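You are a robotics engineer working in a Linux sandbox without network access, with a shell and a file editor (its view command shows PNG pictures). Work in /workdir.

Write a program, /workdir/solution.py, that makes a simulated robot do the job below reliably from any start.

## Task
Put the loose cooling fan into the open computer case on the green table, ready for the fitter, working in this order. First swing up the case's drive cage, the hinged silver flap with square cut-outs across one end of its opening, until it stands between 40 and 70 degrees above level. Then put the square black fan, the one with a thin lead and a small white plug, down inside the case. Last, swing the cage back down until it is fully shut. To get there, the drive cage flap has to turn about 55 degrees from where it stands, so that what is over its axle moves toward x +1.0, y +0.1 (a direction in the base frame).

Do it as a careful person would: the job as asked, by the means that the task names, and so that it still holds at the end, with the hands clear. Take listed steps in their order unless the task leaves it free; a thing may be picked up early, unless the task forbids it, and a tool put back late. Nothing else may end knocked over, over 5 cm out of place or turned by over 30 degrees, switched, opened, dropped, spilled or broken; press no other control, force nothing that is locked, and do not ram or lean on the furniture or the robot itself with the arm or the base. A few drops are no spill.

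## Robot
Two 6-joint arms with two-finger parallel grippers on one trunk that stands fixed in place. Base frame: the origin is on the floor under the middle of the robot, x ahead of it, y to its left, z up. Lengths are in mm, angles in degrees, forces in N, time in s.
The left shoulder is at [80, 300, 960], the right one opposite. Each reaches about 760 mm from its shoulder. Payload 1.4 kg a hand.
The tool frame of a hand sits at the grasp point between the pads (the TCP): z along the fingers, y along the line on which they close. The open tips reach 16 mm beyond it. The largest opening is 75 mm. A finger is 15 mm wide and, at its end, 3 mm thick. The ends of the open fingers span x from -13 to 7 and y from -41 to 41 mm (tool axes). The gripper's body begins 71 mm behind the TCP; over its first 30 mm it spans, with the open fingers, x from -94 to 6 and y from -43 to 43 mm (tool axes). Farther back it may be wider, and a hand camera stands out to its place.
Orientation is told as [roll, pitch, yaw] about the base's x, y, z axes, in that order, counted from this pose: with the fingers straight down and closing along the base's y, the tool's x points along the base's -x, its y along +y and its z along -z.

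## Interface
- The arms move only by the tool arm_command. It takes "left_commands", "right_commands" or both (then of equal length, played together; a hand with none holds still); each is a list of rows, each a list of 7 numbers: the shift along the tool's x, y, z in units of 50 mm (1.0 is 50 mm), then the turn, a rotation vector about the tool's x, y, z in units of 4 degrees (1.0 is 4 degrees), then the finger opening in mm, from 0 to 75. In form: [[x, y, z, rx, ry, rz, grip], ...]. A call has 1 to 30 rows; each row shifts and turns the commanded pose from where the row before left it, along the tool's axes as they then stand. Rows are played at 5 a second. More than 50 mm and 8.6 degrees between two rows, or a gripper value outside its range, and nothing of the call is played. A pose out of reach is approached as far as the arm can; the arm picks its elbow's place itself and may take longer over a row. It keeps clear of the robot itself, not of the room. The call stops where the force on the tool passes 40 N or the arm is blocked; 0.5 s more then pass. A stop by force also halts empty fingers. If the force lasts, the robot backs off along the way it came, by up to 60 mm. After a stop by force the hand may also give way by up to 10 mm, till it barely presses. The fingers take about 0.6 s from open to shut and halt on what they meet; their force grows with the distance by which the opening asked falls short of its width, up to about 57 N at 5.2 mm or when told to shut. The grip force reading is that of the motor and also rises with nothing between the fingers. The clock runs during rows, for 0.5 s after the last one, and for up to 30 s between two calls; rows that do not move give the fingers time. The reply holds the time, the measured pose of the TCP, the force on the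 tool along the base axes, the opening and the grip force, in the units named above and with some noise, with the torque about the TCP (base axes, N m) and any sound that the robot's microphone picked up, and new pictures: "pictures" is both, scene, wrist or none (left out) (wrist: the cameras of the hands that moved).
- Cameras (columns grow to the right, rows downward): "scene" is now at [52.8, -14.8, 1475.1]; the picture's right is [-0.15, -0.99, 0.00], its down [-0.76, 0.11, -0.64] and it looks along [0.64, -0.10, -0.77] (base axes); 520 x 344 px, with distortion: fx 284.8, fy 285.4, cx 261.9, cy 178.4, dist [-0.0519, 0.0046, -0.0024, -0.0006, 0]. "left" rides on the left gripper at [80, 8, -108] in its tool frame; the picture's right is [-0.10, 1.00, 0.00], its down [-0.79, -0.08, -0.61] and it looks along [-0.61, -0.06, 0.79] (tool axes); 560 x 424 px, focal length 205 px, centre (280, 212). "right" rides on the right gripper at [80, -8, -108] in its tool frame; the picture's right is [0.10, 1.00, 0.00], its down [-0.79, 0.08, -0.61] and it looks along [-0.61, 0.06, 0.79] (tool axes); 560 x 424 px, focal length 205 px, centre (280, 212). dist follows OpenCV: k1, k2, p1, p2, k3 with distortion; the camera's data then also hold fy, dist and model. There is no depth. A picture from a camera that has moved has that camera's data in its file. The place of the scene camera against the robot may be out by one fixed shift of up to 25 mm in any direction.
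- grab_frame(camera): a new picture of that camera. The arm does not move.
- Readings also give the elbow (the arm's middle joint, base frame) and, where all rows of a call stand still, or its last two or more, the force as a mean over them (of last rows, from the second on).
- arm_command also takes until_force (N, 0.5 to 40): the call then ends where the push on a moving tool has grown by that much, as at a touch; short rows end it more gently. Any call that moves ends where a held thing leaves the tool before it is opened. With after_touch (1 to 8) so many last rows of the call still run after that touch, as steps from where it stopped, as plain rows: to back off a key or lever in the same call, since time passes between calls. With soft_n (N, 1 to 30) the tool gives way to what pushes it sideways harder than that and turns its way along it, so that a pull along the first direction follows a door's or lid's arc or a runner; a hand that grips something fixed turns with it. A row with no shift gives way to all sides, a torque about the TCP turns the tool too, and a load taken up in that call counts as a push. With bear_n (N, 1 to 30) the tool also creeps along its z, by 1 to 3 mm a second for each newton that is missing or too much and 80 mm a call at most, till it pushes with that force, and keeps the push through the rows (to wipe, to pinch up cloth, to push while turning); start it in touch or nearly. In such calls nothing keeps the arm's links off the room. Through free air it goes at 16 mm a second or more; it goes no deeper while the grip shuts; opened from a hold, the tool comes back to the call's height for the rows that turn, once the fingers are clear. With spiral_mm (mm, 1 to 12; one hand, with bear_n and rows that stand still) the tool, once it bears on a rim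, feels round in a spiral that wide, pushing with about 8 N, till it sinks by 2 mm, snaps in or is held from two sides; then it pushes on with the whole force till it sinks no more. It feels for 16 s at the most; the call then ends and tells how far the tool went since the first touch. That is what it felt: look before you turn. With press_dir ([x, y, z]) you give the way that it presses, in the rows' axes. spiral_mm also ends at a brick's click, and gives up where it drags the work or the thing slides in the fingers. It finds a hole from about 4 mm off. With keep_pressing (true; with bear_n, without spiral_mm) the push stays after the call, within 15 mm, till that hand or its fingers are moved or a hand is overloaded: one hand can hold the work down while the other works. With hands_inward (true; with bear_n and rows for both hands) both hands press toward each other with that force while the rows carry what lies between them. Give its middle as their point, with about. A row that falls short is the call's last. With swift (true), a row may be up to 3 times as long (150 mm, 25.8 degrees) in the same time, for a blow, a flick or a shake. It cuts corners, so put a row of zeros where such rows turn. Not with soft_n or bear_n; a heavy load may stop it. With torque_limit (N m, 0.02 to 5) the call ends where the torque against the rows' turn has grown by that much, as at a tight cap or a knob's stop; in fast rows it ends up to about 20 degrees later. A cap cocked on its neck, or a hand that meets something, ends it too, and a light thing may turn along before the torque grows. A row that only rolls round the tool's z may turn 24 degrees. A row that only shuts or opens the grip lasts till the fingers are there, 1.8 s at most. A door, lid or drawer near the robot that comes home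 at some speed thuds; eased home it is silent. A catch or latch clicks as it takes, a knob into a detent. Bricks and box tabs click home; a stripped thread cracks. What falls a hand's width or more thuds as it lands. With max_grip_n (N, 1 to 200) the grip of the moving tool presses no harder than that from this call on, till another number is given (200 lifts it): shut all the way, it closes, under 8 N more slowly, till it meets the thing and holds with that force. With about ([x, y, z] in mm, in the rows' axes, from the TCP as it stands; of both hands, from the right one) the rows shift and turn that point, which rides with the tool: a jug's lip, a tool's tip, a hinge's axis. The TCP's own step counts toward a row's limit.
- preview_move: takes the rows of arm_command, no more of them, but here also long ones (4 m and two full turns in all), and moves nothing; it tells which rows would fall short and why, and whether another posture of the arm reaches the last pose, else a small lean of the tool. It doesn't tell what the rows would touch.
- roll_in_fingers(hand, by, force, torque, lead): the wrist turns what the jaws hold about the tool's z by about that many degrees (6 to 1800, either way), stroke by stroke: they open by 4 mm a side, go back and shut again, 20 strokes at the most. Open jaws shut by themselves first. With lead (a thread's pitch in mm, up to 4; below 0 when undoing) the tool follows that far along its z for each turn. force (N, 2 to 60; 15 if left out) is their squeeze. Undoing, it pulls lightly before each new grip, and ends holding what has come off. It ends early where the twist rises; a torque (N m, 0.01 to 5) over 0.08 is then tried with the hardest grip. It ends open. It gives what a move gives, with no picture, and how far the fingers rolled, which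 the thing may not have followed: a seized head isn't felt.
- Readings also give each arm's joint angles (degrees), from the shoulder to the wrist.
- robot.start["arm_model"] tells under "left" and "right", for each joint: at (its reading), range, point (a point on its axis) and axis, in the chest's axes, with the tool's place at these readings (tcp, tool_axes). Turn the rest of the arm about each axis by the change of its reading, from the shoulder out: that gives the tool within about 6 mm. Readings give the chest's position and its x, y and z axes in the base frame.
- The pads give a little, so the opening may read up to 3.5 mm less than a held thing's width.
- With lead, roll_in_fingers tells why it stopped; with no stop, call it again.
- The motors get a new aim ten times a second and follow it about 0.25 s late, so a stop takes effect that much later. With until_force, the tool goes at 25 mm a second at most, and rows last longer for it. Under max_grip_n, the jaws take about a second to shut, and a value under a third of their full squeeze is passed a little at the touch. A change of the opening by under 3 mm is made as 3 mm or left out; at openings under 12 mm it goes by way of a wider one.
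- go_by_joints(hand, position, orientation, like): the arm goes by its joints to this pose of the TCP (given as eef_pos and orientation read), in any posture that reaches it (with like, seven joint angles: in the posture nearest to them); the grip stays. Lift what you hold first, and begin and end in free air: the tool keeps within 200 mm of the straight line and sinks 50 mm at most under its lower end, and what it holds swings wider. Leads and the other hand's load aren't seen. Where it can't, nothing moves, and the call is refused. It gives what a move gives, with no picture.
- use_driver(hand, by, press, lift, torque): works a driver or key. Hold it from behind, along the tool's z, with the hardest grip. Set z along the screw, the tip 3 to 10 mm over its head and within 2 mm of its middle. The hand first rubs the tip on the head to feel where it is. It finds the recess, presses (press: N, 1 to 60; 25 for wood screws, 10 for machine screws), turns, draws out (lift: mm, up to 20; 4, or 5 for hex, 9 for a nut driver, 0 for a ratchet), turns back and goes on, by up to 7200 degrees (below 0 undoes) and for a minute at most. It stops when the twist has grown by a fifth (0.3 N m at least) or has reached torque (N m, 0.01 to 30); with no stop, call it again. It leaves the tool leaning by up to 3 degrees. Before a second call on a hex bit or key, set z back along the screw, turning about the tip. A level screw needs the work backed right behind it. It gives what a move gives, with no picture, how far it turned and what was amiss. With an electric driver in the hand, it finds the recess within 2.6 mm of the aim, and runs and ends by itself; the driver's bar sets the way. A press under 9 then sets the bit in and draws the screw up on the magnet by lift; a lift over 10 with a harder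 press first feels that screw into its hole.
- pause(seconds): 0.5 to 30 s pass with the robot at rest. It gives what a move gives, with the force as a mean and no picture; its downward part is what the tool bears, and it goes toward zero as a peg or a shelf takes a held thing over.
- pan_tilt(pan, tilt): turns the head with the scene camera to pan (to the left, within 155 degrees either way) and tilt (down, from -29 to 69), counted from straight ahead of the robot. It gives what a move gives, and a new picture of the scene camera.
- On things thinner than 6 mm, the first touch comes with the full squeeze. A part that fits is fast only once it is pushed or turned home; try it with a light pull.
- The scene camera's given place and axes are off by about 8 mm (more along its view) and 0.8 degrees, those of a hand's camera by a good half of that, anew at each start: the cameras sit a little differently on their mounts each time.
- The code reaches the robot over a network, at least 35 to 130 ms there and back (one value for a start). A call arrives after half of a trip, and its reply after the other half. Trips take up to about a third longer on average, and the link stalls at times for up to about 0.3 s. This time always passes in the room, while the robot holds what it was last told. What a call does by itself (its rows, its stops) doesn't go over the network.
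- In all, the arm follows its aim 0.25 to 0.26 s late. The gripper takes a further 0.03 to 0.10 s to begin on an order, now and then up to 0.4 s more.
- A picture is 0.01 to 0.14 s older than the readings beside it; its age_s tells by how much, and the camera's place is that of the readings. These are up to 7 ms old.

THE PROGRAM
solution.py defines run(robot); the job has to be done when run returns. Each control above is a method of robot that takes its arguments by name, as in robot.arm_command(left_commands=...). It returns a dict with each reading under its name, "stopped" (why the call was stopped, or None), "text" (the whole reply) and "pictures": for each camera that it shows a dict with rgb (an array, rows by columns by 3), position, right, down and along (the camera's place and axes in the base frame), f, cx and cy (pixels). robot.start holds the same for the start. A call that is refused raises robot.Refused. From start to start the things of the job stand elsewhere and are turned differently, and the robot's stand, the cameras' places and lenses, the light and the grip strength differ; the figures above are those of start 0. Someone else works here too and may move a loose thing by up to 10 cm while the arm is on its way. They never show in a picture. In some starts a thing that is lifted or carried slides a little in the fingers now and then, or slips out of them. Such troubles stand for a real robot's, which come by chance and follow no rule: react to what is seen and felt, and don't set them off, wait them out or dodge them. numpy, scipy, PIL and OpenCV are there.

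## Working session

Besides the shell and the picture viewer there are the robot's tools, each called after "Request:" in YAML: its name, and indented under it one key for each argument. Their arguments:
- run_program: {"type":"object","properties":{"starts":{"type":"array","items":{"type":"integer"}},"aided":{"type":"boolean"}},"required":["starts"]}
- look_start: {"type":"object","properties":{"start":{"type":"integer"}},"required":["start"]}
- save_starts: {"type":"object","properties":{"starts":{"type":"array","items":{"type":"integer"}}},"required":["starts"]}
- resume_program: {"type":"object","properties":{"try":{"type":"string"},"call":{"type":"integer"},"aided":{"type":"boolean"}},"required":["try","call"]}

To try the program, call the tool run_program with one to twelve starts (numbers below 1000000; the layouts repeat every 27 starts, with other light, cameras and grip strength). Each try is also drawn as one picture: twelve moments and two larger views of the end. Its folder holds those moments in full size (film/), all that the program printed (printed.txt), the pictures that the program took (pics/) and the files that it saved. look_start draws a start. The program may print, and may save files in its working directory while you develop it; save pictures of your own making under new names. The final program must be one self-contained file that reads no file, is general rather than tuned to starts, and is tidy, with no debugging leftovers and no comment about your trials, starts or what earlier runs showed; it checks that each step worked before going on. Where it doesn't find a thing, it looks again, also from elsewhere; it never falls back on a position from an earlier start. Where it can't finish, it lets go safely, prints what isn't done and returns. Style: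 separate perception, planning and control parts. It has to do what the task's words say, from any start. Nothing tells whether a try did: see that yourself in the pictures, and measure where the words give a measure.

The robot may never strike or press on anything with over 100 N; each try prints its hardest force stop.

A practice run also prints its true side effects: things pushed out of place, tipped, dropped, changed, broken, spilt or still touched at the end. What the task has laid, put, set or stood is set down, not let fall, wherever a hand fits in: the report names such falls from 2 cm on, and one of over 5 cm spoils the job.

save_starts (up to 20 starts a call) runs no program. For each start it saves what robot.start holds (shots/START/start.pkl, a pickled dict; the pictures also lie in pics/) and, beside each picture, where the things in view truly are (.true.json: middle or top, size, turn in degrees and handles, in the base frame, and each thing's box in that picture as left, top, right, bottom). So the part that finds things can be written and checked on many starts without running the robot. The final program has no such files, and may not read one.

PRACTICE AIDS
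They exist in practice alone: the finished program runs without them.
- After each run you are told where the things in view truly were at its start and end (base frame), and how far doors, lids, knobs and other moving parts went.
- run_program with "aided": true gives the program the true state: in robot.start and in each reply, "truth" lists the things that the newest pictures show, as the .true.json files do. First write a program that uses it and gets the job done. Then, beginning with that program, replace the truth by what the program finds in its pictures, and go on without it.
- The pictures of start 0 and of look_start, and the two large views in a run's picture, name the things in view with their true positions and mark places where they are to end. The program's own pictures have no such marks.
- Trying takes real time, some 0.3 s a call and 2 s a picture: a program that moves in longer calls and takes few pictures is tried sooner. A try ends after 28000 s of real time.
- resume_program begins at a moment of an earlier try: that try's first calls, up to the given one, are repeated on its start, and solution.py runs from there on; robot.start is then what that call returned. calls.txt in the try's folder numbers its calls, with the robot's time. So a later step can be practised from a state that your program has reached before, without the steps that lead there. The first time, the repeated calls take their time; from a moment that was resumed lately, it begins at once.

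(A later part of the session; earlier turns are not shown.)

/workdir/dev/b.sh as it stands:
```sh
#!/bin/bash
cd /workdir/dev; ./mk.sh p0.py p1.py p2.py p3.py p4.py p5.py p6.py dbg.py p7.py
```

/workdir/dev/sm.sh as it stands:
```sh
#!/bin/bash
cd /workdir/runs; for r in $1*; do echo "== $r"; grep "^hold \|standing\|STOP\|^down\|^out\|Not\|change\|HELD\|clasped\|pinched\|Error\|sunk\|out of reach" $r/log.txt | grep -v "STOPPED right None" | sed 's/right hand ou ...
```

View /workdir/runs/046_start24/film.png

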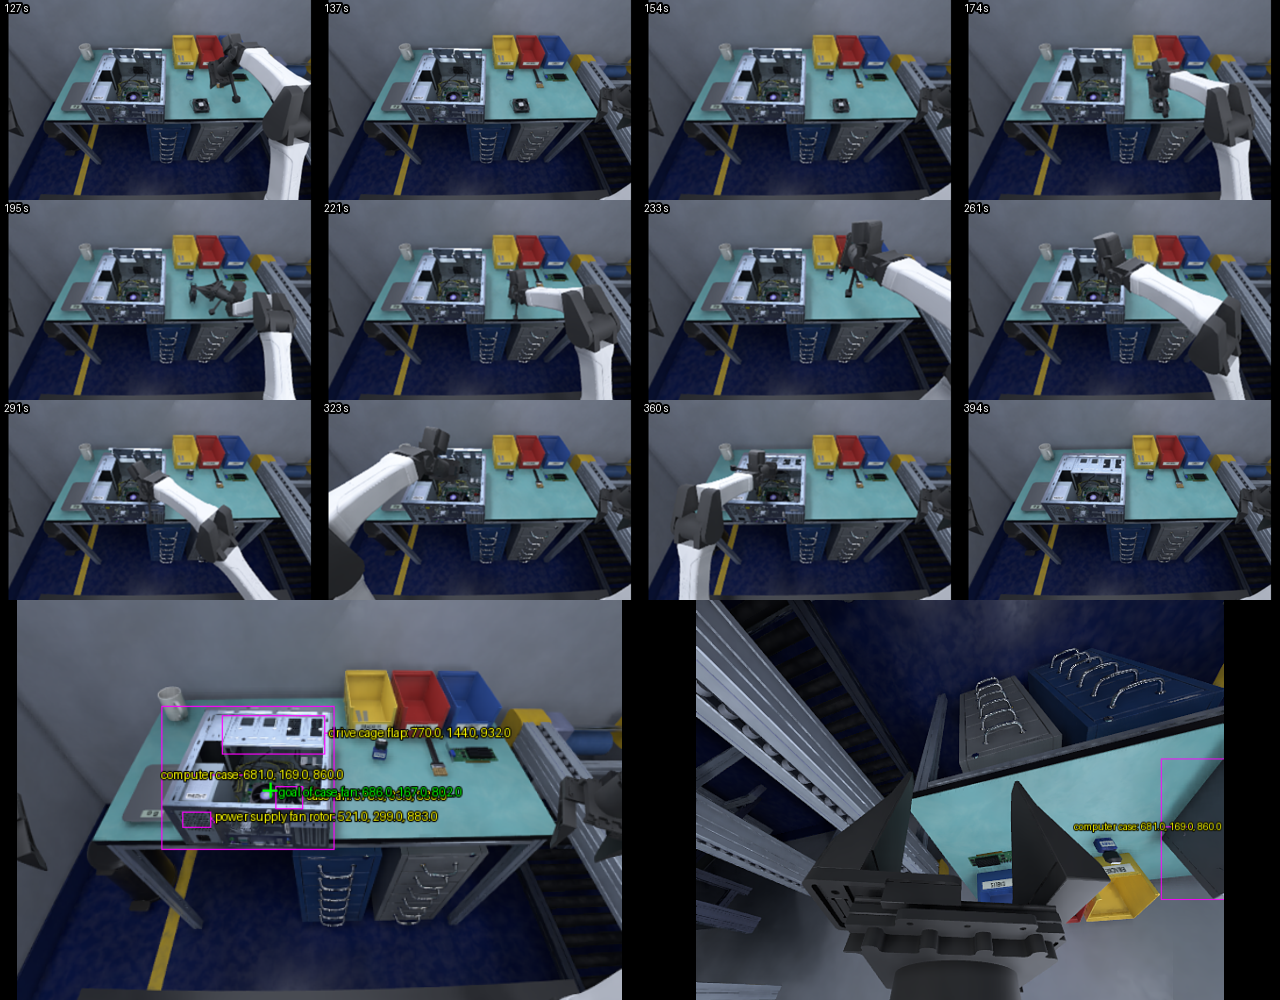

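```bash
cd /workdir/dev; ./b.sh; tail -3 ../solution.py
```

```text
            print(f"Not done: {'; '.join(name for name, _ in steps[number:])}. Reason: {problem}.")
            job.give_up()
            return
```

Request:
run_program:
  starts: [100,101,102,103,104,105,106,107,108]

```text
start 100: the program ran to its end; ended at 320 s after 172 calls; force stops 0; side effects: none; picture: runs/047_start100/film.png
truly, at the start (base frame, mm): drive cage flap middle [766.0, 123.0, 932.0], turned to -0.0 degrees (shut 0.0, open 95.0); case fan middle [600.0, -161.0, 792.0], turned 49.0 degrees; computer case middle [676.0, 145.0, 860.0], turned -91.0 degrees; power supply fan rotor middle [512.0, 269.0, 883.0], turned to 0.0 degrees (shut 0.0, open 360.0); fan plug middle [570.0, -254.0, 783.0], turned -180.0 degrees; fan lead middle [594.0, -227.0, 799.0]; fan rotor middle [600.0, -161.0, 794.0], turned to -0.0 degrees (shut 0.0, open 360.0); card slot cover middle [501.0, 37.0, 841.0], turned -91.0 degrees; processor fan rotor middle [605.0, 125.0, 844.0], turned to -0.0 degrees (shut 0.0, open 360.0); kitchen scale middle [630.0, 470.0, 789.0], turned -90.0 degrees; dust brush middle [777.0, -360.0, 786.0], turned -180.0 degrees; pass stamp middle [780.0, -180.0, 815.0], turned -100.0 degrees; low-profile memory module middle [678.0, 125.0, 805.0], turned -91.0 degrees; top grey drawer cabinet drawer middle [628.0, -380.0, 537.0], slid to 0.0 (shut 0.0, open 315.0); graphics card middle [792.0, -492.0, 787.0], turned -180.0 degrees
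truly, at the end (base frame, mm): drive cage flap middle [766.0, 123.0, 932.0], turned to -0.0 degrees (shut 0.0, open 95.0); case fan middle [581.0, 43.0, 843.0], turned -9.0 degrees; computer case middle [676.0, 145.0, 860.0], turned -91.0 degrees; power supply fan rotor middle [512.0, 269.0, 883.0], turned to 0.0 degrees (shut 0.0, open 360.0); kitchen scale middle [630.0, 470.0, 789.0], turned -90.0 degrees
truly, parts that move: drive cage flap turns from 0 (shut) to 95 (open) degrees: -0 at the start, -0 to 57.3 on the way, -0 at the end; power supply fan rotor turns from 0 (shut) to 360 (open) degrees: 0 at the start, 0 to 0 on the way, 0 at the end; fan rotor turns from 0 (shut) to 360 (open) degrees: -0 at the start, -16.4 to 10.9 on the way, -11 at the end; processor fan rotor turns from 0 (shut) to 360 (open) degrees: -0 at the start, -0 to -0 on the way, 0 at the end; top grey drawer cabinet drawer slides from 0 (shut) to 315 (open) mm: 0 at the start, 0 to 0 on the way, 0 at the end; kitchen scale tare button slides from 0 (shut) to 2 (open) mm: -0 at the start, -0 to -0 on the way, -0 at the end; top blue drawer cabinet drawer slides from 0 (shut) to 315 (open) mm: 0 at the start, 0 to 0 on the way, 0 at the end; second blue drawer cabinet drawer slides from 0 (shut) to 315 (open) mm: 0 at the start, 0 to 0 on the way, 0 at the end

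start 101: the program ran to its end; ended at 344 s after 185 calls; force stops 0; side effects: none; picture: runs/047_start101/film.png
truly, at the start (base frame, mm): drive cage flap middle [775.0, 61.0, 932.0], turned to -0.0 degrees (shut 0.0, open 95.0); case fan middle [681.0, -243.0, 792.0], turned -39.0 degrees; computer case middle [685.0, 82.0, 860.0], turned -90.0 degrees; power supply fan rotor middle [519.0, 204.0, 883.0], turned to -0.0 degrees (shut 0.0, open 360.0); kitchen scale tare button middle [544.0, 365.0, 799.0], slid to -0.0 (shut 0.0, open 2.0); fan plug middle [570.0, -304.0, 783.0], turned -180.0 degrees; fan lead middle [592.0, -258.0, 787.0]; kitchen scale middle [630.0, 420.0, 789.0], turned -90.0 degrees; card slot cover middle [512.0, -28.0, 841.0], turned -90.0 degrees; fan rotor middle [681.0, -243.0, 794.0], turned to 0.0 degrees (shut 0.0, open 360.0); processor fan rotor middle [614.0, 61.0, 844.0], turned to 0.0 degrees (shut 0.0, open 360.0); low-profile memory module middle [687.0, 62.0, 805.0], turned -90.0 degrees; dust brush middle [777.0, -410.0, 786.0], turned -180.0 degrees; pass stamp middle [780.0, -230.0, 815.0], turned -100.0 degrees; top grey drawer cabinet drawer middle [628.0, -430.0, 537.0], slid to 0.0 (shut 0.0, open 315.0)
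truly, at the end (base frame, mm): drive cage flap middle [775.0, 61.0, 932.0], turned to -0.0 degrees (shut 0.0, open 95.0); case fan middle [573.0, -20.0, 843.0], turned -88.0 degrees; computer case middle [685.0, 82.0, 860.0], turned -90.0 degrees; kitchen scale tare button middle [544.0, 365.0, 799.0], slid to -0.0 (shut 0.0, open 2.0); power supply fan rotor middle [519.0, 204.0, 883.0], turned to 0.0 degrees (shut 0.0, open 360.0); kitchen scale middle [630.0, 420.0, 789.0], turned -90.0 degrees
truly, parts that move: drive cage flap turns from 0 (shut) to 95 (open) degrees: -0 at the start, -0 to 59 on the way, -0 at the end; power supply fan rotor turns from 0 (shut) to 360 (open) degrees: -0 at the start, -0 to -0 on the way, 0 at the end; kitchen scale tare button slides from 0 (shut) to 2 (open) mm: -0 at the start, -0 to -0 on the way, -0 at the end; fan rotor turns from 0 (shut) to 360 (open) degrees: 0 at the start, -71.9 to 0 on the way, -71.9 at the end; processor fan rotor turns from 0 (shut) to 360 (open) degrees: 0 at the start, 0 to 0 on the way, 0 at the end; top grey drawer cabinet drawer slides from 0 (shut) to 315 (open) mm: 0 at the start, 0 to 0 on the way, 0 at the end; top blue drawer cabinet drawer slides from 0 (shut) to 315 (open) mm: 0 at the start, 0 to 0 on the way, 0 at the end; second blue drawer cabinet drawer slides from 0 (shut) to 315 (open) mm: 0 at the start, 0 to 0 on the way, 0 at the end

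start 102: the program ran to its end; ended at 505 s after 248 calls; force stops 0; side effects: none; picture: runs/047_start102/film.png
truly, at the start (base frame, mm): drive cage flap middle [738.0, 44.0, 932.0], turned to -0.0 degrees (shut 0.0, open 95.0); case fan middle [631.0, -270.0, 794.0], turned 178.0 degrees; computer case middle [649.0, 68.0, 860.0], turned -92.0 degrees; fan plug middle [570.0, -353.0, 783.0], turned -180.0 degrees; power supply fan rotor middle [488.0, 197.0, 883.0], turned to 0.0 degrees (shut 0.0, open 360.0); fan lead middle [603.0, -271.0, 783.0]; fan rotor middle [631.0, -270.0, 796.0], turned to -0.1 degrees (shut 0.0, open 360.0); kitchen scale tare button middle [544.0, 315.0, 799.0], slid to -0.0 (shut 0.0, open 2.0); card slot cover middle [471.0, -34.0, 841.0], turned -92.0 degrees; kitchen scale middle [630.0, 370.0, 789.0], turned -90.0 degrees; processor fan rotor middle [577.0, 50.0, 844.0], turned to -0.0 degrees (shut 0.0, open 360.0); pass stamp middle [780.0, -280.0, 815.0], turned -100.0 degrees; low-profile memory module middle [650.0, 48.0, 805.0], turned -92.0 degrees; top blue drawer cabinet drawer middle [628.0, -140.0, 537.0], slid to 0.0 (shut 0.0, open 315.0)
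truly, at the end (base frame, mm): drive cage flap middle [738.0, 44.0, 932.0], turned to -0.0 degrees (shut 0.0, open 95.0); case fan middle [530.0, -35.0, 843.0], turned -106.0 degrees; computer case middle [649.0, 68.0, 860.0], turned -92.0 degrees; power supply fan rotor middle [488.0, 197.0, 883.0], turned to 0.0 degrees (shut 0.0, open 360.0); kitchen scale middle [630.0, 370.0, 789.0], turned -90.0 degrees
truly, parts that move: drive cage flap turns from 0 (shut) to 95 (open) degrees: -0 at the start, -0 to 55.2 on the way, -0 at the end; power supply fan rotor turns from 0 (shut) to 360 (open) degrees: 0 at the start, 0 to 0 on the way, 0 at the end; fan rotor turns from 0 (shut) to 360 (open) degrees: -0.1 at the start, -15 to -0.1 on the way, -14.8 at the end; kitchen scale tare button slides from 0 (shut) to 2 (open) mm: -0 at the start, -0 to -0 on the way, -0 at the end; processor fan rotor turns from 0 (shut) to 360 (open) degrees: -0 at the start, -0 to -0 on the way, 0 at the end; top blue drawer cabinet drawer slides from 0 (shut) to 315 (open) mm: 0 at the start, 0 to 0 on the way, 0 at the end; top grey drawer cabinet drawer slides from 0 (shut) to 315 (open) mm: 0 at the start, 0 to 0 on the way, 0 at the end; second blue drawer cabinet drawer slides from 0 (shut) to 315 (open) mm: 0 at the start, 0 to 0 on the way, 0 at the end

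start 103: the program ran to its end; ended at 1048 s after 270 calls; force stops 0; side effects: case fan on the floor; case fan plug on the floor; picture: runs/047_start103/film.png
truly, at the start (base frame, mm): drive cage flap middle [759.0, 53.0, 932.0], turned to -0.0 degrees (shut 0.0, open 95.0); case fan middle [526.0, -285.0, 792.0], turned 95.0 degrees; computer case middle [668.0, 71.0, 860.0], turned -89.0 degrees; fan rotor middle [526.0, -285.0, 794.0], turned to -0.0 degrees (shut 0.0, open 360.0); fan plug middle [570.0, -354.0, 783.0], turned 180.0 degrees; power supply fan rotor middle [499.0, 189.0, 883.0], turned to 0.0 degrees (shut 0.0, open 360.0); fan lead middle [605.0, -306.0, 782.0]; kitchen scale tare button middle [544.0, 315.0, 799.0], slid to -0.0 (shut 0.0, open 2.0); card slot cover middle [497.0, -42.0, 841.0], turned -89.0 degrees; kitchen scale middle [630.0, 370.0, 789.0], turned -90.0 degrees; processor fan rotor middle [597.0, 49.0, 844.0], turned to -0.0 degrees (shut 0.0, open 360.0); pass stamp middle [780.0, -280.0, 815.0], turned -100.0 degrees; dust brush middle [777.0, -460.0, 786.0], turned -180.0 degrees; top blue drawer cabinet drawer middle [628.0, -140.0, 537.0], slid to 0.0 (shut 0.0, open 315.0); low-profile memory module middle [670.0, 51.0, 805.0], turned -89.0 degrees
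truly, at the end (base frame, mm): drive cage flap middle [780.0, 54.0, 983.0], turned to 54.3 degrees (shut 0.0, open 95.0); case fan middle [351.0, -794.0, 12.0], turned -82.0 degrees; computer case middle [668.0, 71.0, 860.0], turned -89.0 degrees; power supply fan rotor middle [499.0, 189.0, 883.0], turned to 0.0 degrees (shut 0.0, open 360.0); kitchen scale tare button middle [544.0, 315.0, 799.0], slid to -0.0 (shut 0.0, open 2.0); kitchen scale middle [630.0, 370.0, 789.0], turned -90.0 degrees
truly, parts that move: drive cage flap turns from 0 (shut) to 95 (open) degrees: -0 at the start, -0 to 55.2 on the way, 54.3 at the end; fan rotor turns from 0 (shut) to 360 (open) degrees: -0 at the start, -15.4 to 498.6 on the way, 416.9 at the end; power supply fan rotor turns from 0 (shut) to 360 (open) degrees: 0 at the start, 0 to 0 on the way, 0 at the end; kitchen scale tare button slides from 0 (shut) to 2 (open) mm: -0 at the start, -0 to -0 on the way, -0 at the end; processor fan rotor turns from 0 (shut) to 360 (open) degrees: -0 at the start, -0 to -0 on the way, 0 at the end; top blue drawer cabinet drawer slides from 0 (shut) to 315 (open) mm: 0 at the start, 0 to 0 on the way, 0 at the end; top grey drawer cabinet drawer slides from 0 (shut) to 315 (open) mm: 0 at the start, 0 to 0 on the way, 0 at the end; second blue drawer cabinet drawer slides from 0 (shut) to 315 (open) mm: 0 at the start, 0 to 0 on the way, 0 at the end

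start 104: the program ran to its end; ended at 316 s after 166 calls; force stops 0; side effects: none; picture: runs/047_start104/film.png
truly, at the start (base frame, mm): drive cage flap middle [757.0, 94.0, 932.0], turned to -0.0 degrees (shut 0.0, open 95.0); case fan middle [677.0, -320.0, 792.0], turned -159.0 degrees; computer case middle [667.0, 115.0, 860.0], turned -90.0 degrees; fan plug middle [570.0, -304.0, 783.0], turned 180.0 degrees; power supply fan rotor middle [501.0, 237.0, 883.0], turned to 0.0 degrees (shut 0.0, open 360.0); fan lead middle [623.0, -242.0, 781.0]; kitchen scale tare button middle [544.0, 365.0, 799.0], slid to -0.0 (shut 0.0, open 2.0); fan rotor middle [677.0, -320.0, 794.0], turned to -0.0 degrees (shut 0.0, open 360.0); card slot cover middle [493.0, 6.0, 841.0], turned -90.0 degrees; processor fan rotor middle [596.0, 94.0, 844.0], turned to -0.0 degrees (shut 0.0, open 360.0); kitchen scale middle [630.0, 420.0, 789.0], turned -90.0 degrees; dust brush middle [777.0, -410.0, 786.0], turned -180.0 degrees; pass stamp middle [780.0, -230.0, 815.0], turned -100.0 degrees; low-profile memory module middle [669.0, 95.0, 805.0], turned -90.0 degrees; top grey drawer cabinet drawer middle [628.0, -430.0, 537.0], slid to 0.0 (shut 0.0, open 315.0)
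truly, at the end (base frame, mm): drive cage flap middle [757.0, 94.0, 932.0], turned to -0.0 degrees (shut 0.0, open 95.0); case fan middle [561.0, -23.0, 830.0], turned -176.0 degrees; computer case middle [667.0, 115.0, 860.0], turned -90.0 degrees; power supply fan rotor middle [501.0, 237.0, 883.0], turned to 0.0 degrees (shut 0.0, open 360.0); kitchen scale tare button middle [544.0, 365.0, 799.0], slid to -0.0 (shut 0.0, open 2.0); kitchen scale middle [630.0, 420.0, 789.0], turned -90.0 degrees
truly, parts that move: drive cage flap turns from 0 (shut) to 95 (open) degrees: -0 at the start, -0 to 56.3 on the way, -0 at the end; power supply fan rotor turns from 0 (shut) to 360 (open) degrees: 0 at the start, 0 to 0 on the way, 0 at the end; kitchen scale tare button slides from 0 (shut) to 2 (open) mm: -0 at the start, -0 to -0 on the way, -0 at the end; fan rotor turns from 0 (shut) to 360 (open) degrees: -0 at the start, -17 to -0 on the way, -0.5 at the end; processor fan rotor turns from 0 (shut) to 360 (open) degrees: -0 at the start, -0 to -0 on the way, 0 at the end; top grey drawer cabinet drawer slides from 0 (shut) to 315 (open) mm: 0 at the start, 0 to 0 on the way, 0 at the end; top blue drawer cabinet drawer slides from 0 (shut) to 315 (open) mm: 0 at the start, 0 to 0 on the way, 0 at the end; second blue drawer cabinet drawer slides from 0 (shut) to 315 (open) mm: 0 at the start, 0 to 0 on the way, 0 at the end

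start 105: the program ran to its end; ended at 365 s after 204 calls; force stops 0; side effects: none; picture: runs/047_start105/film.png
truly, at the start (base frame, mm): drive cage flap middle [770.0, 144.0, 932.0], turned to -0.0 degrees (shut 0.0, open 95.0); case fan middle [630.0, -125.0, 792.0], turned 68.0 degrees; computer case middle [681.0, 169.0, 860.0], turned -93.0 degrees; power supply fan rotor middle [521.0, 299.0, 883.0], turned to 0.0 degrees (shut 0.0, open 360.0); fan plug middle [620.0, -254.0, 782.0], turned 180.0 degrees; card slot cover middle [503.0, 68.0, 841.0], turned -93.0 degrees; processor fan rotor middle [609.0, 152.0, 844.0], turned to -0.0 degrees (shut 0.0, open 360.0); fan rotor middle [630.0, -125.0, 794.0], turned to -0.0 degrees (shut 0.0, open 360.0); fan lead middle [677.0, -204.0, 782.0]; low-profile memory module middle [682.0, 149.0, 805.0], turned -93.0 degrees; kitchen scale middle [680.0, 470.0, 789.0], turned -90.0 degrees; dust brush middle [827.0, -360.0, 786.0], turned -180.0 degrees
truly, at the end (base frame, mm): drive cage flap middle [770.0, 144.0, 932.0], turned to -0.0 degrees (shut 0.0, open 95.0); case fan middle [584.0, 72.0, 843.0], turned 90.0 degrees; computer case middle [681.0, 169.0, 860.0], turned -93.0 degrees; power supply fan rotor middle [521.0, 299.0, 883.0], turned to -0.0 degrees (shut 0.0, open 360.0)
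truly, parts that move: drive cage flap turns from 0 (shut) to 95 (open) degrees: -0 at the start, -0 to 57 on the way, -0 at the end; power supply fan rotor turns from 0 (shut) to 360 (open) degrees: 0 at the start, 0 to 0 on the way, -0 at the end; processor fan rotor turns from 0 (shut) to 360 (open) degrees: -0 at the start, -0 to -0 on the way, 0 at the end; fan rotor turns from 0 (shut) to 360 (open) degrees: -0 at the start, -437.6 to 8.5 on the way, -437.6 at the end; kitchen scale tare button slides from 0 (shut) to 2 (open) mm: -0 at the start, -0 to -0 on the way, -0 at the end; top blue drawer cabinet drawer slides from 0 (shut) to 315 (open) mm: 0 at the start, 0 to 0 on the way, 0 at the end; top grey drawer cabinet drawer slides from 0 (shut) to 315 (open) mm: 0 at the start, 0 to 0 on the way, 0 at the end; second blue drawer cabinet drawer slides from 0 (shut) to 315 (open) mm: 0 at the start, 0 to 0 on the way, 0 at the end

start 106: the program ran to its end; ended at 388 s after 205 calls; force stops 0; side effects: none; picture: runs/047_start106/film.png
truly, at the start (base frame, mm): drive cage flap middle [725.0, 61.0, 932.0], turned to -0.0 degrees (shut 0.0, open 95.0); case fan middle [539.0, -208.0, 792.0], turned 143.0 degrees; computer case middle [635.0, 82.0, 860.0], turned -90.0 degrees; fan plug middle [520.0, -304.0, 783.0], turned 180.0 degrees; power supply fan rotor middle [469.0, 204.0, 883.0], turned to 0.0 degrees (shut 0.0, open 360.0); fan rotor middle [539.0, -208.0, 794.0], turned to -0.0 degrees (shut 0.0, open 360.0); kitchen scale tare button middle [494.0, 365.0, 799.0], slid to -0.0 (shut 0.0, open 2.0); fan lead middle [582.0, -229.0, 781.0]; card slot cover middle [462.0, -28.0, 841.0], turned -90.0 degrees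; kitchen scale middle [580.0, 420.0, 789.0], turned -90.0 degrees; pass stamp middle [730.0, -230.0, 815.0], turned -100.0 degrees; dust brush middle [727.0, -410.0, 786.0], turned -180.0 degrees; processor fan rotor middle [564.0, 61.0, 844.0], turned to -0.0 degrees (shut 0.0, open 360.0); top grey drawer cabinet drawer middle [578.0, -430.0, 537.0], slid to 0.0 (shut 0.0, open 315.0); low-profile memory module middle [637.0, 62.0, 805.0], turned -90.0 degrees; graphics card middle [742.0, -542.0, 787.0], turned -180.0 degrees
truly, at the end (base frame, mm): drive cage flap middle [725.0, 61.0, 932.0], turned to -0.0 degrees (shut 0.0, open 95.0); case fan middle [522.0, -22.0, 843.0], turned 178.0 degrees; computer case middle [635.0, 81.0, 860.0], turned -90.0 degrees; kitchen scale tare button middle [494.0, 365.0, 799.0], slid to -0.0 (shut 0.0, open 2.0); power supply fan rotor middle [469.0, 203.0, 883.0], turned to 0.0 degrees (shut 0.0, open 360.0); kitchen scale middle [580.0, 420.0, 789.0], turned -90.0 degrees; dust brush middle [727.0, -410.0, 786.0], turned -180.0 degrees
truly, parts that move: drive cage flap turns from 0 (shut) to 95 (open) degrees: -0 at the start, -0 to 52.8 on the way, -0 at the end; power supply fan rotor turns from 0 (shut) to 360 (open) degrees: 0 at the start, 0 to 0 on the way, 0 at the end; fan rotor turns from 0 (shut) to 360 (open) degrees: -0 at the start, -4.8 to 15.9 on the way, 5.9 at the end; kitchen scale tare button slides from 0 (shut) to 2 (open) mm: -0 at the start, -0 to -0 on the way, -0 at the end; processor fan rotor turns from 0 (shut) to 360 (open) degrees: -0 at the start, -0 to -0 on the way, 0 at the end; top grey drawer cabinet drawer slides from 0 (shut) to 315 (open) mm: 0 at the start, 0 to 0 on the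 way, 0 at the end; top blue drawer cabinet drawer slides from 0 (shut) to 315 (open) mm: 0 at the start, 0 to 0 on the way, 0 at the end; second blue drawer cabinet drawer slides from 0 (shut) to 315 (open) mm: 0 at the start, 0 to 0 on the way, 0 at the end

start 107: the program ran to its end; ended at 379 s after 200 calls; force stops 0; side effects: none; picture: runs/047_start107/film.png
truly, at the start (base frame, mm): drive cage flap middle [725.0, 111.0, 932.0], turned to -0.0 degrees (shut 0.0, open 95.0); case fan middle [589.0, -122.0, 792.0], turned 74.0 degrees; computer case middle [635.0, 132.0, 860.0], turned -90.0 degrees; fan plug middle [520.0, -254.0, 783.0], turned -180.0 degrees; power supply fan rotor middle [469.0, 254.0, 883.0], turned to 0.0 degrees (shut 0.0, open 360.0); fan lead middle [589.0, -199.0, 781.0]; fan rotor middle [589.0, -122.0, 794.0], turned to -0.0 degrees (shut 0.0, open 360.0); card slot cover middle [462.0, 22.0, 841.0], turned -90.0 degrees; processor fan rotor middle [564.0, 111.0, 844.0], turned to -0.0 degrees (shut 0.0, open 360.0); dust brush middle [727.0, -360.0, 786.0], turned -180.0 degrees; kitchen scale middle [580.0, 470.0, 789.0], turned -90.0 degrees; pass stamp middle [730.0, -180.0, 815.0], turned -100.0 degrees; low-profile memory module middle [637.0, 112.0, 805.0], turned -90.0 degrees; top grey drawer cabinet drawer middle [578.0, -380.0, 537.0], slid to 0.0 (shut 0.0, open 315.0); graphics card middle [742.0, -492.0, 787.0], turned -180.0 degrees
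truly, at the end (base frame, mm): drive cage flap middle [725.0, 111.0, 932.0], turned to -0.0 degrees (shut 0.0, open 95.0); case fan middle [524.0, -8.0, 830.0], turned -93.0 degrees; computer case middle [635.0, 132.0, 860.0], turned -90.0 degrees; power supply fan rotor middle [469.0, 254.0, 883.0], turned to 0.0 degrees (shut 0.0, open 360.0); kitchen scale tare button middle [494.0, 415.0, 799.0], slid to -0.0 (shut 0.0, open 2.0); kitchen scale middle [580.0, 470.0, 789.0], turned -90.0 degrees; dust brush middle [727.0, -360.0, 786.0], turned -180.0 degrees; graphics card middle [742.0, -492.0, 787.0], turned -180.0 degrees
truly, parts that move: drive cage flap turns from 0 (shut) to 95 (open) degrees: -0 at the start, -0 to 57.1 on the way, -0 at the end; power supply fan rotor turns from 0 (shut) to 360 (open) degrees: 0 at the start, 0 to 0 on the way, 0 at the end; fan rotor turns from 0 (shut) to 360 (open) degrees: -0 at the start, -67 to 14.3 on the way, -16.4 at the end; processor fan rotor turns from 0 (shut) to 360 (open) degrees: -0 at the start, -0 to -0 on the way, 0 at the end; top grey drawer cabinet drawer slides from 0 (shut) to 315 (open) mm: 0 at the start, 0 to 0 on the way, 0 at the end; kitchen scale tare button slides from 0 (shut) to 2 (open) mm: -0 at the start, -0 to -0 on the way, -0 at the end; top blue drawer cabinet drawer slides from 0 (shut) to 315 (open) mm: 0 at the start, 0 to 0 on the way, 0 at the end; second blue drawer cabinet drawer slides from 0 (shut) to 315 (open) mm: 0 at the start, 0 to 0 on the way, 0 at the end

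start 108: the program ran to its end; ended at 320 s after 164 calls; force stops 0; side effects: none; picture: runs/047_start108/film.png
truly, at the start (base frame, mm): drive cage flap middle [749.0, 35.0, 932.0], turned to -0.0 degrees (shut 0.0, open 95.0); case fan middle [552.0, -289.0, 792.0], turned 179.0 degrees; computer case middle [657.0, 42.0, 860.0], turned -82.0 degrees; kitchen scale tare button middle [544.0, 315.0, 799.0], slid to -0.0 (shut 0.0, open 2.0); power supply fan rotor middle [475.0, 138.0, 883.0], turned to 0.0 degrees (shut 0.0, open 360.0); fan rotor middle [552.0, -289.0, 794.0], turned to -1.8 degrees (shut 0.0, open 360.0); fan plug middle [569.0, -354.0, 783.0], turned 178.0 degrees; fan lead middle [591.0, -271.0, 794.0]; card slot cover middle [501.0, -92.0, 841.0], turned -82.0 degrees; kitchen scale middle [630.0, 370.0, 789.0], turned -90.0 degrees; processor fan rotor middle [590.0, 11.0, 844.0], turned to -0.0 degrees (shut 0.0, open 360.0); pass stamp middle [780.0, -280.0, 815.0], turned -100.0 degrees; low-profile memory module middle [662.0, 22.0, 805.0], turned -82.0 degrees; top blue drawer cabinet drawer middle [628.0, -140.0, 537.0], slid to 0.0 (shut 0.0, open 315.0)
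truly, at the end (base frame, mm): drive cage flap middle [749.0, 35.0, 932.0], turned to -0.0 degrees (shut 0.0, open 95.0); case fan middle [556.0, -85.0, 846.0], turned -173.0 degrees; computer case middle [657.0, 42.0, 860.0], turned -82.0 degrees; kitchen scale tare button middle [544.0, 315.0, 799.0], slid to -0.0 (shut 0.0, open 2.0); card slot cover middle [501.0, -92.0, 841.0], turned -82.0 degrees; power supply fan rotor middle [475.0, 138.0, 883.0], turned to 0.0 degrees (shut 0.0, open 360.0); kitchen scale middle [630.0, 370.0, 789.0], turned -90.0 degrees; fan rotor middle [556.0, -87.0, 846.0], turned to 23.1 degrees (shut 0.0, open 360.0)
truly, parts that move: drive cage flap turns from 0 (shut) to 95 (open) degrees: -0 at the start, -0 to 57.4 on the way, -0 at the end; kitchen scale tare button slides from 0 (shut) to 2 (open) mm: -0 at the start, -0 to -0 on the way, -0 at the end; power supply fan rotor turns from 0 (shut) to 360 (open) degrees: 0 at the start, 0 to 0 on the way, 0 at the end; fan rotor turns from 0 (shut) to 360 (open) degrees: -1.8 at the start, -15.2 to 23.1 on the way, 23.1 at the end; processor fan rotor turns from 0 (shut) to 360 (open) degrees: -0 at the start, -0 to -0 on the way, 0 at the end; top blue drawer cabinet drawer slides from 0 (shut) to 315 (open) mm: 0 at the start, 0 to 0 on the way, 0 at the end; top grey drawer cabinet drawer slides from 0 (shut) to 315 (open) mm: 0 at the start, 0 to 0 on the way, 0 at the end; second blue drawer cabinet drawer slides from 0 (shut) to 315 (open) mm: 0 at the start, 0 to 0 on the way, 0 at the end
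```

```bash
cd /workdir/dev; ./sm.sh 047 130
```

```text
== 047_start100
standing 39 0 0 45 roll 90 0 foot 180 0.0 [  80. -100.   12.] [ 18.  64.  79. -54. -37. -90.] [56.]
pinched 1.3 [ 5.  -2.7 -0.2] [-10.   -3.7 -19.2]
   sunk 120.6 28 [0.8 0.9 6.9] [-0.1  0.  -8.9] 1.3 
hold (0, 44, 0) [  33.   33.   36. 3437. 3203. 3623.]
clasped 23.3 [-0.7  0.4  0.5][-0.2 -0.2 -0.2]
down 0 -4 fan [ -98. -101.   66.] t87
out 
change 0.93
== 047_start101
STOPPED left stopped in row 2 (left hand): the arm was blocked (hand on something outside); the commanded pose is now the measured
standing 39 90 180 45 roll 90 0 foot 270 0.1 [-80.   0.   0.] [-15.  63.  79. -52.  65.  90.] [47.]
pinched 1.2 [-6.3  3.8 -0.3] [ -7.2  -3.1 -12.6]
   sunk 122.8 18 [1.  0.2 4.2] [ 2.7 -1.7 -0.3] 1.2 
hold (0, 38, 0) [  19.   19.   19.   21. 3104.   25.]
clasped 24.5 [-3.   0.7 -0.5][-0.1 -0.4  0.1]
   carry 216.9 [-103. -100.   65.] err [ 9.  5. 25.] lag 41 w 24.5 HELD
down 0 0 fan [-103. -100.   65.] t89
out 
change 0.88
== 047_start102
standing 27 90 180 35 roll 90 0 foot 270 0.0 [-60. -20. -12.] [-21.  59.  89. -58.  67.  90.] [50.]
pinched 1.3 [-4.2 -0.2 -3. ] [ -7.   -1.8 -16.6]
   sunk 119.5 23 [ 0.7 -1.   4.7] [-0.1  0.1 -5.1] 1.1 
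hold (0, 20, 0) [ 9. 10. 12. 16. 17. 17.]
clasped 24.2 [-3.6  0.5 -0.8][ 0.1 -0.7  0.3]
STOPPED right stopped in row 5 (right hand): the held thing left the tool; the commanded pose is now the measured one [0.4, -0.3, 
   carry 148.2 [ -70. -370.   81.] err [  6.  -0. -21.] lag 0 w 0.0 HELD
out 
change 0.06
standing 44 180 180 45 roll 90 0 foot 0 0.1 [-20.   0.   0.] [-18.  58.  92. -60.  68.  90.] [67.]
pinched 1.3 [-2.5  0.7 -2.3] [ -5.2  -1.7 -12.9]
   sunk 217.5 28 [ 1.9 -0.1  7. ] [-1.2 -0.3 -9.6] 1.3 
hold (0, 20, 0) [ 9. 10. 12. 16. 17. 17.]
clasped 24.2 [-0.6 -0.4  1.7][0.1 0.  0. ]
STOPPED right stopped in row 6 (right hand): the held thing left the tool; the commanded pose is now the measured one [-0.2, -1.1,
   carry 247.2 [ -62. -319.  104.] err [3. 1. 3.] lag 0 w 0.0 HELD
  TEXT 253.3  row 6 (row 6: the arm can't take that pose from this posture; short by 7.0 mm and 0.0 degrees)
  TEXT 253.3  row 6 (row 6: the arm can't take that pose from this posture; short by 7.0 mm and 0.0 degrees)
out 
change 0.09
hold (0, 26, 0) [3198.   10.   12.   16.   17.   17.]
  TEXT 314.7  row 2 (row 2: the arm can't take that pose from this posture; short by 8.0 mm and 0.0 degrees)
  TEXT 314.7  row 2 (row 2: the arm can't take that pose from this posture; short by 8.0 mm and 0.0 degrees)
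clasped 24.2 [-0.3  0.   0.8][-0.1  0.   0. ]
   carry 400.2 [-110. -104.   59.] err [ 3.  2. 20.] lag 39 w 24.2 HELD
down 0 -5 fan [-110. -103.   59.] t90
out 
change 0.91
== 047_start103
standing 18 90 180 25 roll 90 0 foot 270 0.0 [ 80. -20. -24.] [-21.  63.  80. -53.  64.  90.] [79.]
pinched 1.2 [-6.8  2.1  0.6] [-15.7   1.5 -20.2]
   sunk 112.2 18 [0.3 0.3 5.4] [ 0.5 -1.9 -5.5] 1.2 
hold (0, 26, 0) [14. 14. 16. 16. 20. 21.]
clasped 23.8 [-3.2  1.3 -0.2][ 0.2 -0.5 -0. ]
   carry 207.4 [-112. -102.   58.] err [ 4.  3. 20.] lag 35 w 23.5 HELD
down 0 -5 fan [-111. -102.   58.] t90
out 
change 0.15
  TEXT 284.8  row 18 (row 18: the arm is stretched; short by 18.0 mm and 3.0 degrees)
  TEXT 284.8  row 18 (row 18: the arm is stretched; short by 18.0 mm and 3.0 degrees)
  TEXT 292.4  row 2 (row 2: the arm can't take that pose from this posture; short by 8.0 mm and 0.0 degrees)
  TEXT 292.4  row 2 (row 2: the arm can't take that pose from this posture; short by 8.0 mm and 0.0 degrees)
  TEXT 294.8  row 5 (row 5: the arm can't take that pose from this posture; short by 7.0 mm and 0.0 degrees)
  TEXT 294.8  row 5 (row 5: the arm can't take that pose from this posture; short by 7.0 mm and 0.0 degrees)
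out 
  TEXT 346.8  row 9 (row 9: the arm is stretched; short by 30.0 mm and 5.0 degrees)
  TEXT 346.8  row 9 (row 9: the arm is stretched; short by 30.0 mm and 5.0 degrees)
  TEXT 354.6  row 2 (row 2: the arm is stretched; short by 8.0 mm and 0.0 degrees)
  TEXT 354.6  row 2 (row 2: the arm is stretched; short by 8.0 mm and 0.0 degrees)
out 
  TEXT 424.8  row 27 (row 27: the arm is stretched; short by 23.0 mm and 4.0 degrees)
  TEXT 424.8  row 27 (row 27: the arm is stretched; short by 23.0 mm and 4.0 degrees)
  TEXT 431.9  row 1 (row 1: the arm can't take that pose from this posture; short by 5.0 mm and 0.0 degrees)
  TEXT 431.9  row 1 (row 1: the arm can't take that pose from this posture; short by 5.0 mm and 0.0 degrees)
  TEXT 434.1  row 4 (row 4: the arm can't take that pose from this posture; short by 13.0 mm and 0.0 degrees)
  TEXT 434.1  row 4 (row 4: the arm can't take that pose from this posture; short by 13.0 mm and 0.0 degrees)
out 
  TEXT 484.5  row 29 (row 29: the arm can't take that pose from this posture; short by 9.0 mm and 2.0 degrees)
  TEXT 484.5  row 29 (row 29: the arm can't take that pose from this posture; short by 9.0 mm and 2.0 degrees)
  TEXT 491.7  row 2 (row 2: the arm can't take that pose from this posture; short by 8.0 mm and 0.0 degrees)
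  TEXT 491.7  row 2 (row 2: the arm can't take that pose from this posture; short by 8.0 mm and 0.0 degrees)
  TEXT 493.8  row 3 (row 3: the arm can't take that pose from this posture; short by 8.0 mm and 0.0 degrees)
  TEXT 493.8  row 3 (row 3: the arm can't take that pose from this posture; short by 8.0 mm and 0.0 degrees)
out 
  TEXT 546.8  row 4 (row 4: the arm can't take that pose from this posture; short by 8.0 mm and 0.0 degrees)
  TEXT 546.8  row 4 (row 4: the arm can't take that pose from this posture; short by 8.0 mm and 0.0 degrees)
  TEXT 548.8  row 3 (row 3: the arm can't take that pose from this posture; short by 15.0 mm and 0.0 degrees)
  TEXT 548.8  row 3 (row 3: the arm can't take that pose from this posture; short by 15.0 mm and 0.0 degrees)
out 
change 0.13
Not done: put the fan into the case; shut the drive cage. Reason: the fan is to be seen neither on the table nor in the case.
  TEXT 1040.9  row 4 (row 4: joint 4 at its end (1 is at the shoulder); short by 12.0 mm and 0.0 degrees)
  TEXT 1040.9  row 4 (row 4: joint 4 at its end (1 is at the shoulder); short by 12.0 mm and 0.0 degrees)
out 
  TEXT 1045.5 left hand out of reach, approached as far as the arm can: row 6 (row 6: joint 4 at its end (1 is at the shoulder); s
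  TEXT 1045.5 left hand out of reach, approached as far as the arm can: row 6 (row 6: joint 4 at its end (1 is at the shoulder); s
STOPPED left None [-2.9, -1.9, -3.1]
== 047_start104
standing 26 90 180 45 roll 90 0 foot 270 0.1 [-40.  40.   0.] [-17.  66.  71. -47.  61.  90.] [56.]
pinched 1.3 [-6.   2.1 -0.8] [-12.9  -0.5 -21.4]
   sunk 116.4 23 [ 1.5 -1.   7.2] [ -0.7  -2.3 -11.7] 1.3 
hold (0, 32, 0) [  20.   20.   22. 3058.   26.   27.]
clasped 24.4 [-3.2  2.   0.6][ 0.2 -0.5 -0.1]
down 0 -4 fan [-101. -103.   59.] t90
out 
change 0.93
== 047_start105
standing 81 270 0 45 roll 0 0 foot 270 0.0 [  0. -40.   0.] [ 9. 49. 62. 25.  6. -6.] [57.]
pinched 1.3 [ 2.9  1.7 -0.9] [ -6.9  -1.5 -17.2]
   sunk 107.9 13 [ 4.5 -0.1  5.5] [ 2.1 -1.3 -2.7] 1.3 
out 
standing 25 90 180 45 roll 90 0 foot 270 0.0 [  0.   0. -12.] [ -4.  64.  74. -48.  51.  90.] [62.]
pinched 1.3 [-3.6  0.6 -1.1] [ -8.   -3.7 -18.1]
   sunk 168.0 23 [1.  0.1 3.8] [ 0.6 -2.9 -3.9] 1.3 
hold (-25, 56, 0) [  57. 3270.   59.   60.   64. 3530.]
clasped 24.4 [ 3.9 -1.   0.7][ 0.   0.5 -0.2]
down 0 -8 fan [-80. -98.  61.] t88
out 
change 0.91
== 047_start106
standing 69 180 0 5 roll 0 0 foot 180 0.0 [-40. -40.   0.] [ 3. 51. 50. 74.  1. -8.] [50.]
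pinched 1.4 [2.1 3.4 1.1] [ -3.2  -2.3 -20.4]
   sunk 120.0 23 [-0.  -0.2  5.6] [ -1.9   1.9 -11.5] 1.4 
  TEXT 131.7  row 5 (row 5: joint 4 at its end (1 is at the shoulder); short by 15.0 mm and 0.0 degrees)
  TEXT 131.7  row 5 (row 5: joint 4 at its end (1 is at the shoulder); short by 15.0 mm and 0.0 degrees)
out 
standing 31 90 180 25 roll 90 0 foot 270 0.0 [ 60. -40. -24.] [-21.  59.  89. -59.  69.  90.] [85.]
pinched 1.4 [-7.8  2.   0.1] [-15.4  -1.4 -18.5]
   sunk 180.2 13 [ 1.2 -1.   5. ] [-0.5 -1.8 -7.8] 1.4 
hold (0, 26, 0) [3192.   10.   12.   15.   16.   17.]
clasped 24.1 [ 0.6 -0.7  1.9][ 0.1  0.1 -0. ]
down 0 -5 fan [-112. -102.   59.] t90
out 
change 0.87
== 047_start107
standing 80 270 0 35 roll 0 0 foot 270 0.0 [  0. -80.   0.] [  5.  45.  66.  36.   8. -11.] [64.]
pinched 1.2 [6.9 4.2 0.3] [ -9.1  -2.  -16.6]
   sunk 109.3 8 [ 0.7 -0.6  5.7] [ 1.5 -0.2 -4.8] 1.2 
out 
standing 21 90 180 25 roll 90 0 foot 270 0.0 [ 20. -20. -24.] [-12.  64.  78. -51.  64.  90.] [50.]
pinched 1.2 [-8.6  2.5  0.2] [-10.6  -1.7 -14.5]
   sunk 172.0 18 [ 0.6 -0.3  4.9] [ 0.6 -1.8 -5.3] 1.2 
hold (0, 32, 0) [  16. 3035.   17. 3387.   22.   22.]
clasped 24.1 [-2.9  0.2  2.2][-0.2 -0.3 -0.2]
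   carry 273.0 [-110. -105.   62.] err [ 3.  1. 24.] lag 47 w 24.1 HELD
down 0 -1 fan [-110. -104.   62.] t90
out 
change 0.87
== 047_start108
standing 31 90 180 25 roll 90 0 foot 270 0.0 [ 20. -20. -24.] [-23.  59.  90. -59.  66.  90.] [67.]
pinched 1.4 [-6.2  1.4  1.2] [-11.8   0.5 -21.9]
   sunk 116.2 13 [ 0.4 -0.2  4.2] [-0.1 -3.1 -8. ] 1.2 
hold (0, 20, 0) [ 9.  9. 12. 16. 16. 17.]
clasped 23.9 [-0.  -1.3 -0.5][0.5 0.1 0.4]
   carry 212.1 [-114. -106.   59.] err [ 1. -0. 21.] lag 36 w 23.9 HELD
down 0 -4 fan [-114. -106.   59.] t91
out 
change 0.92
```

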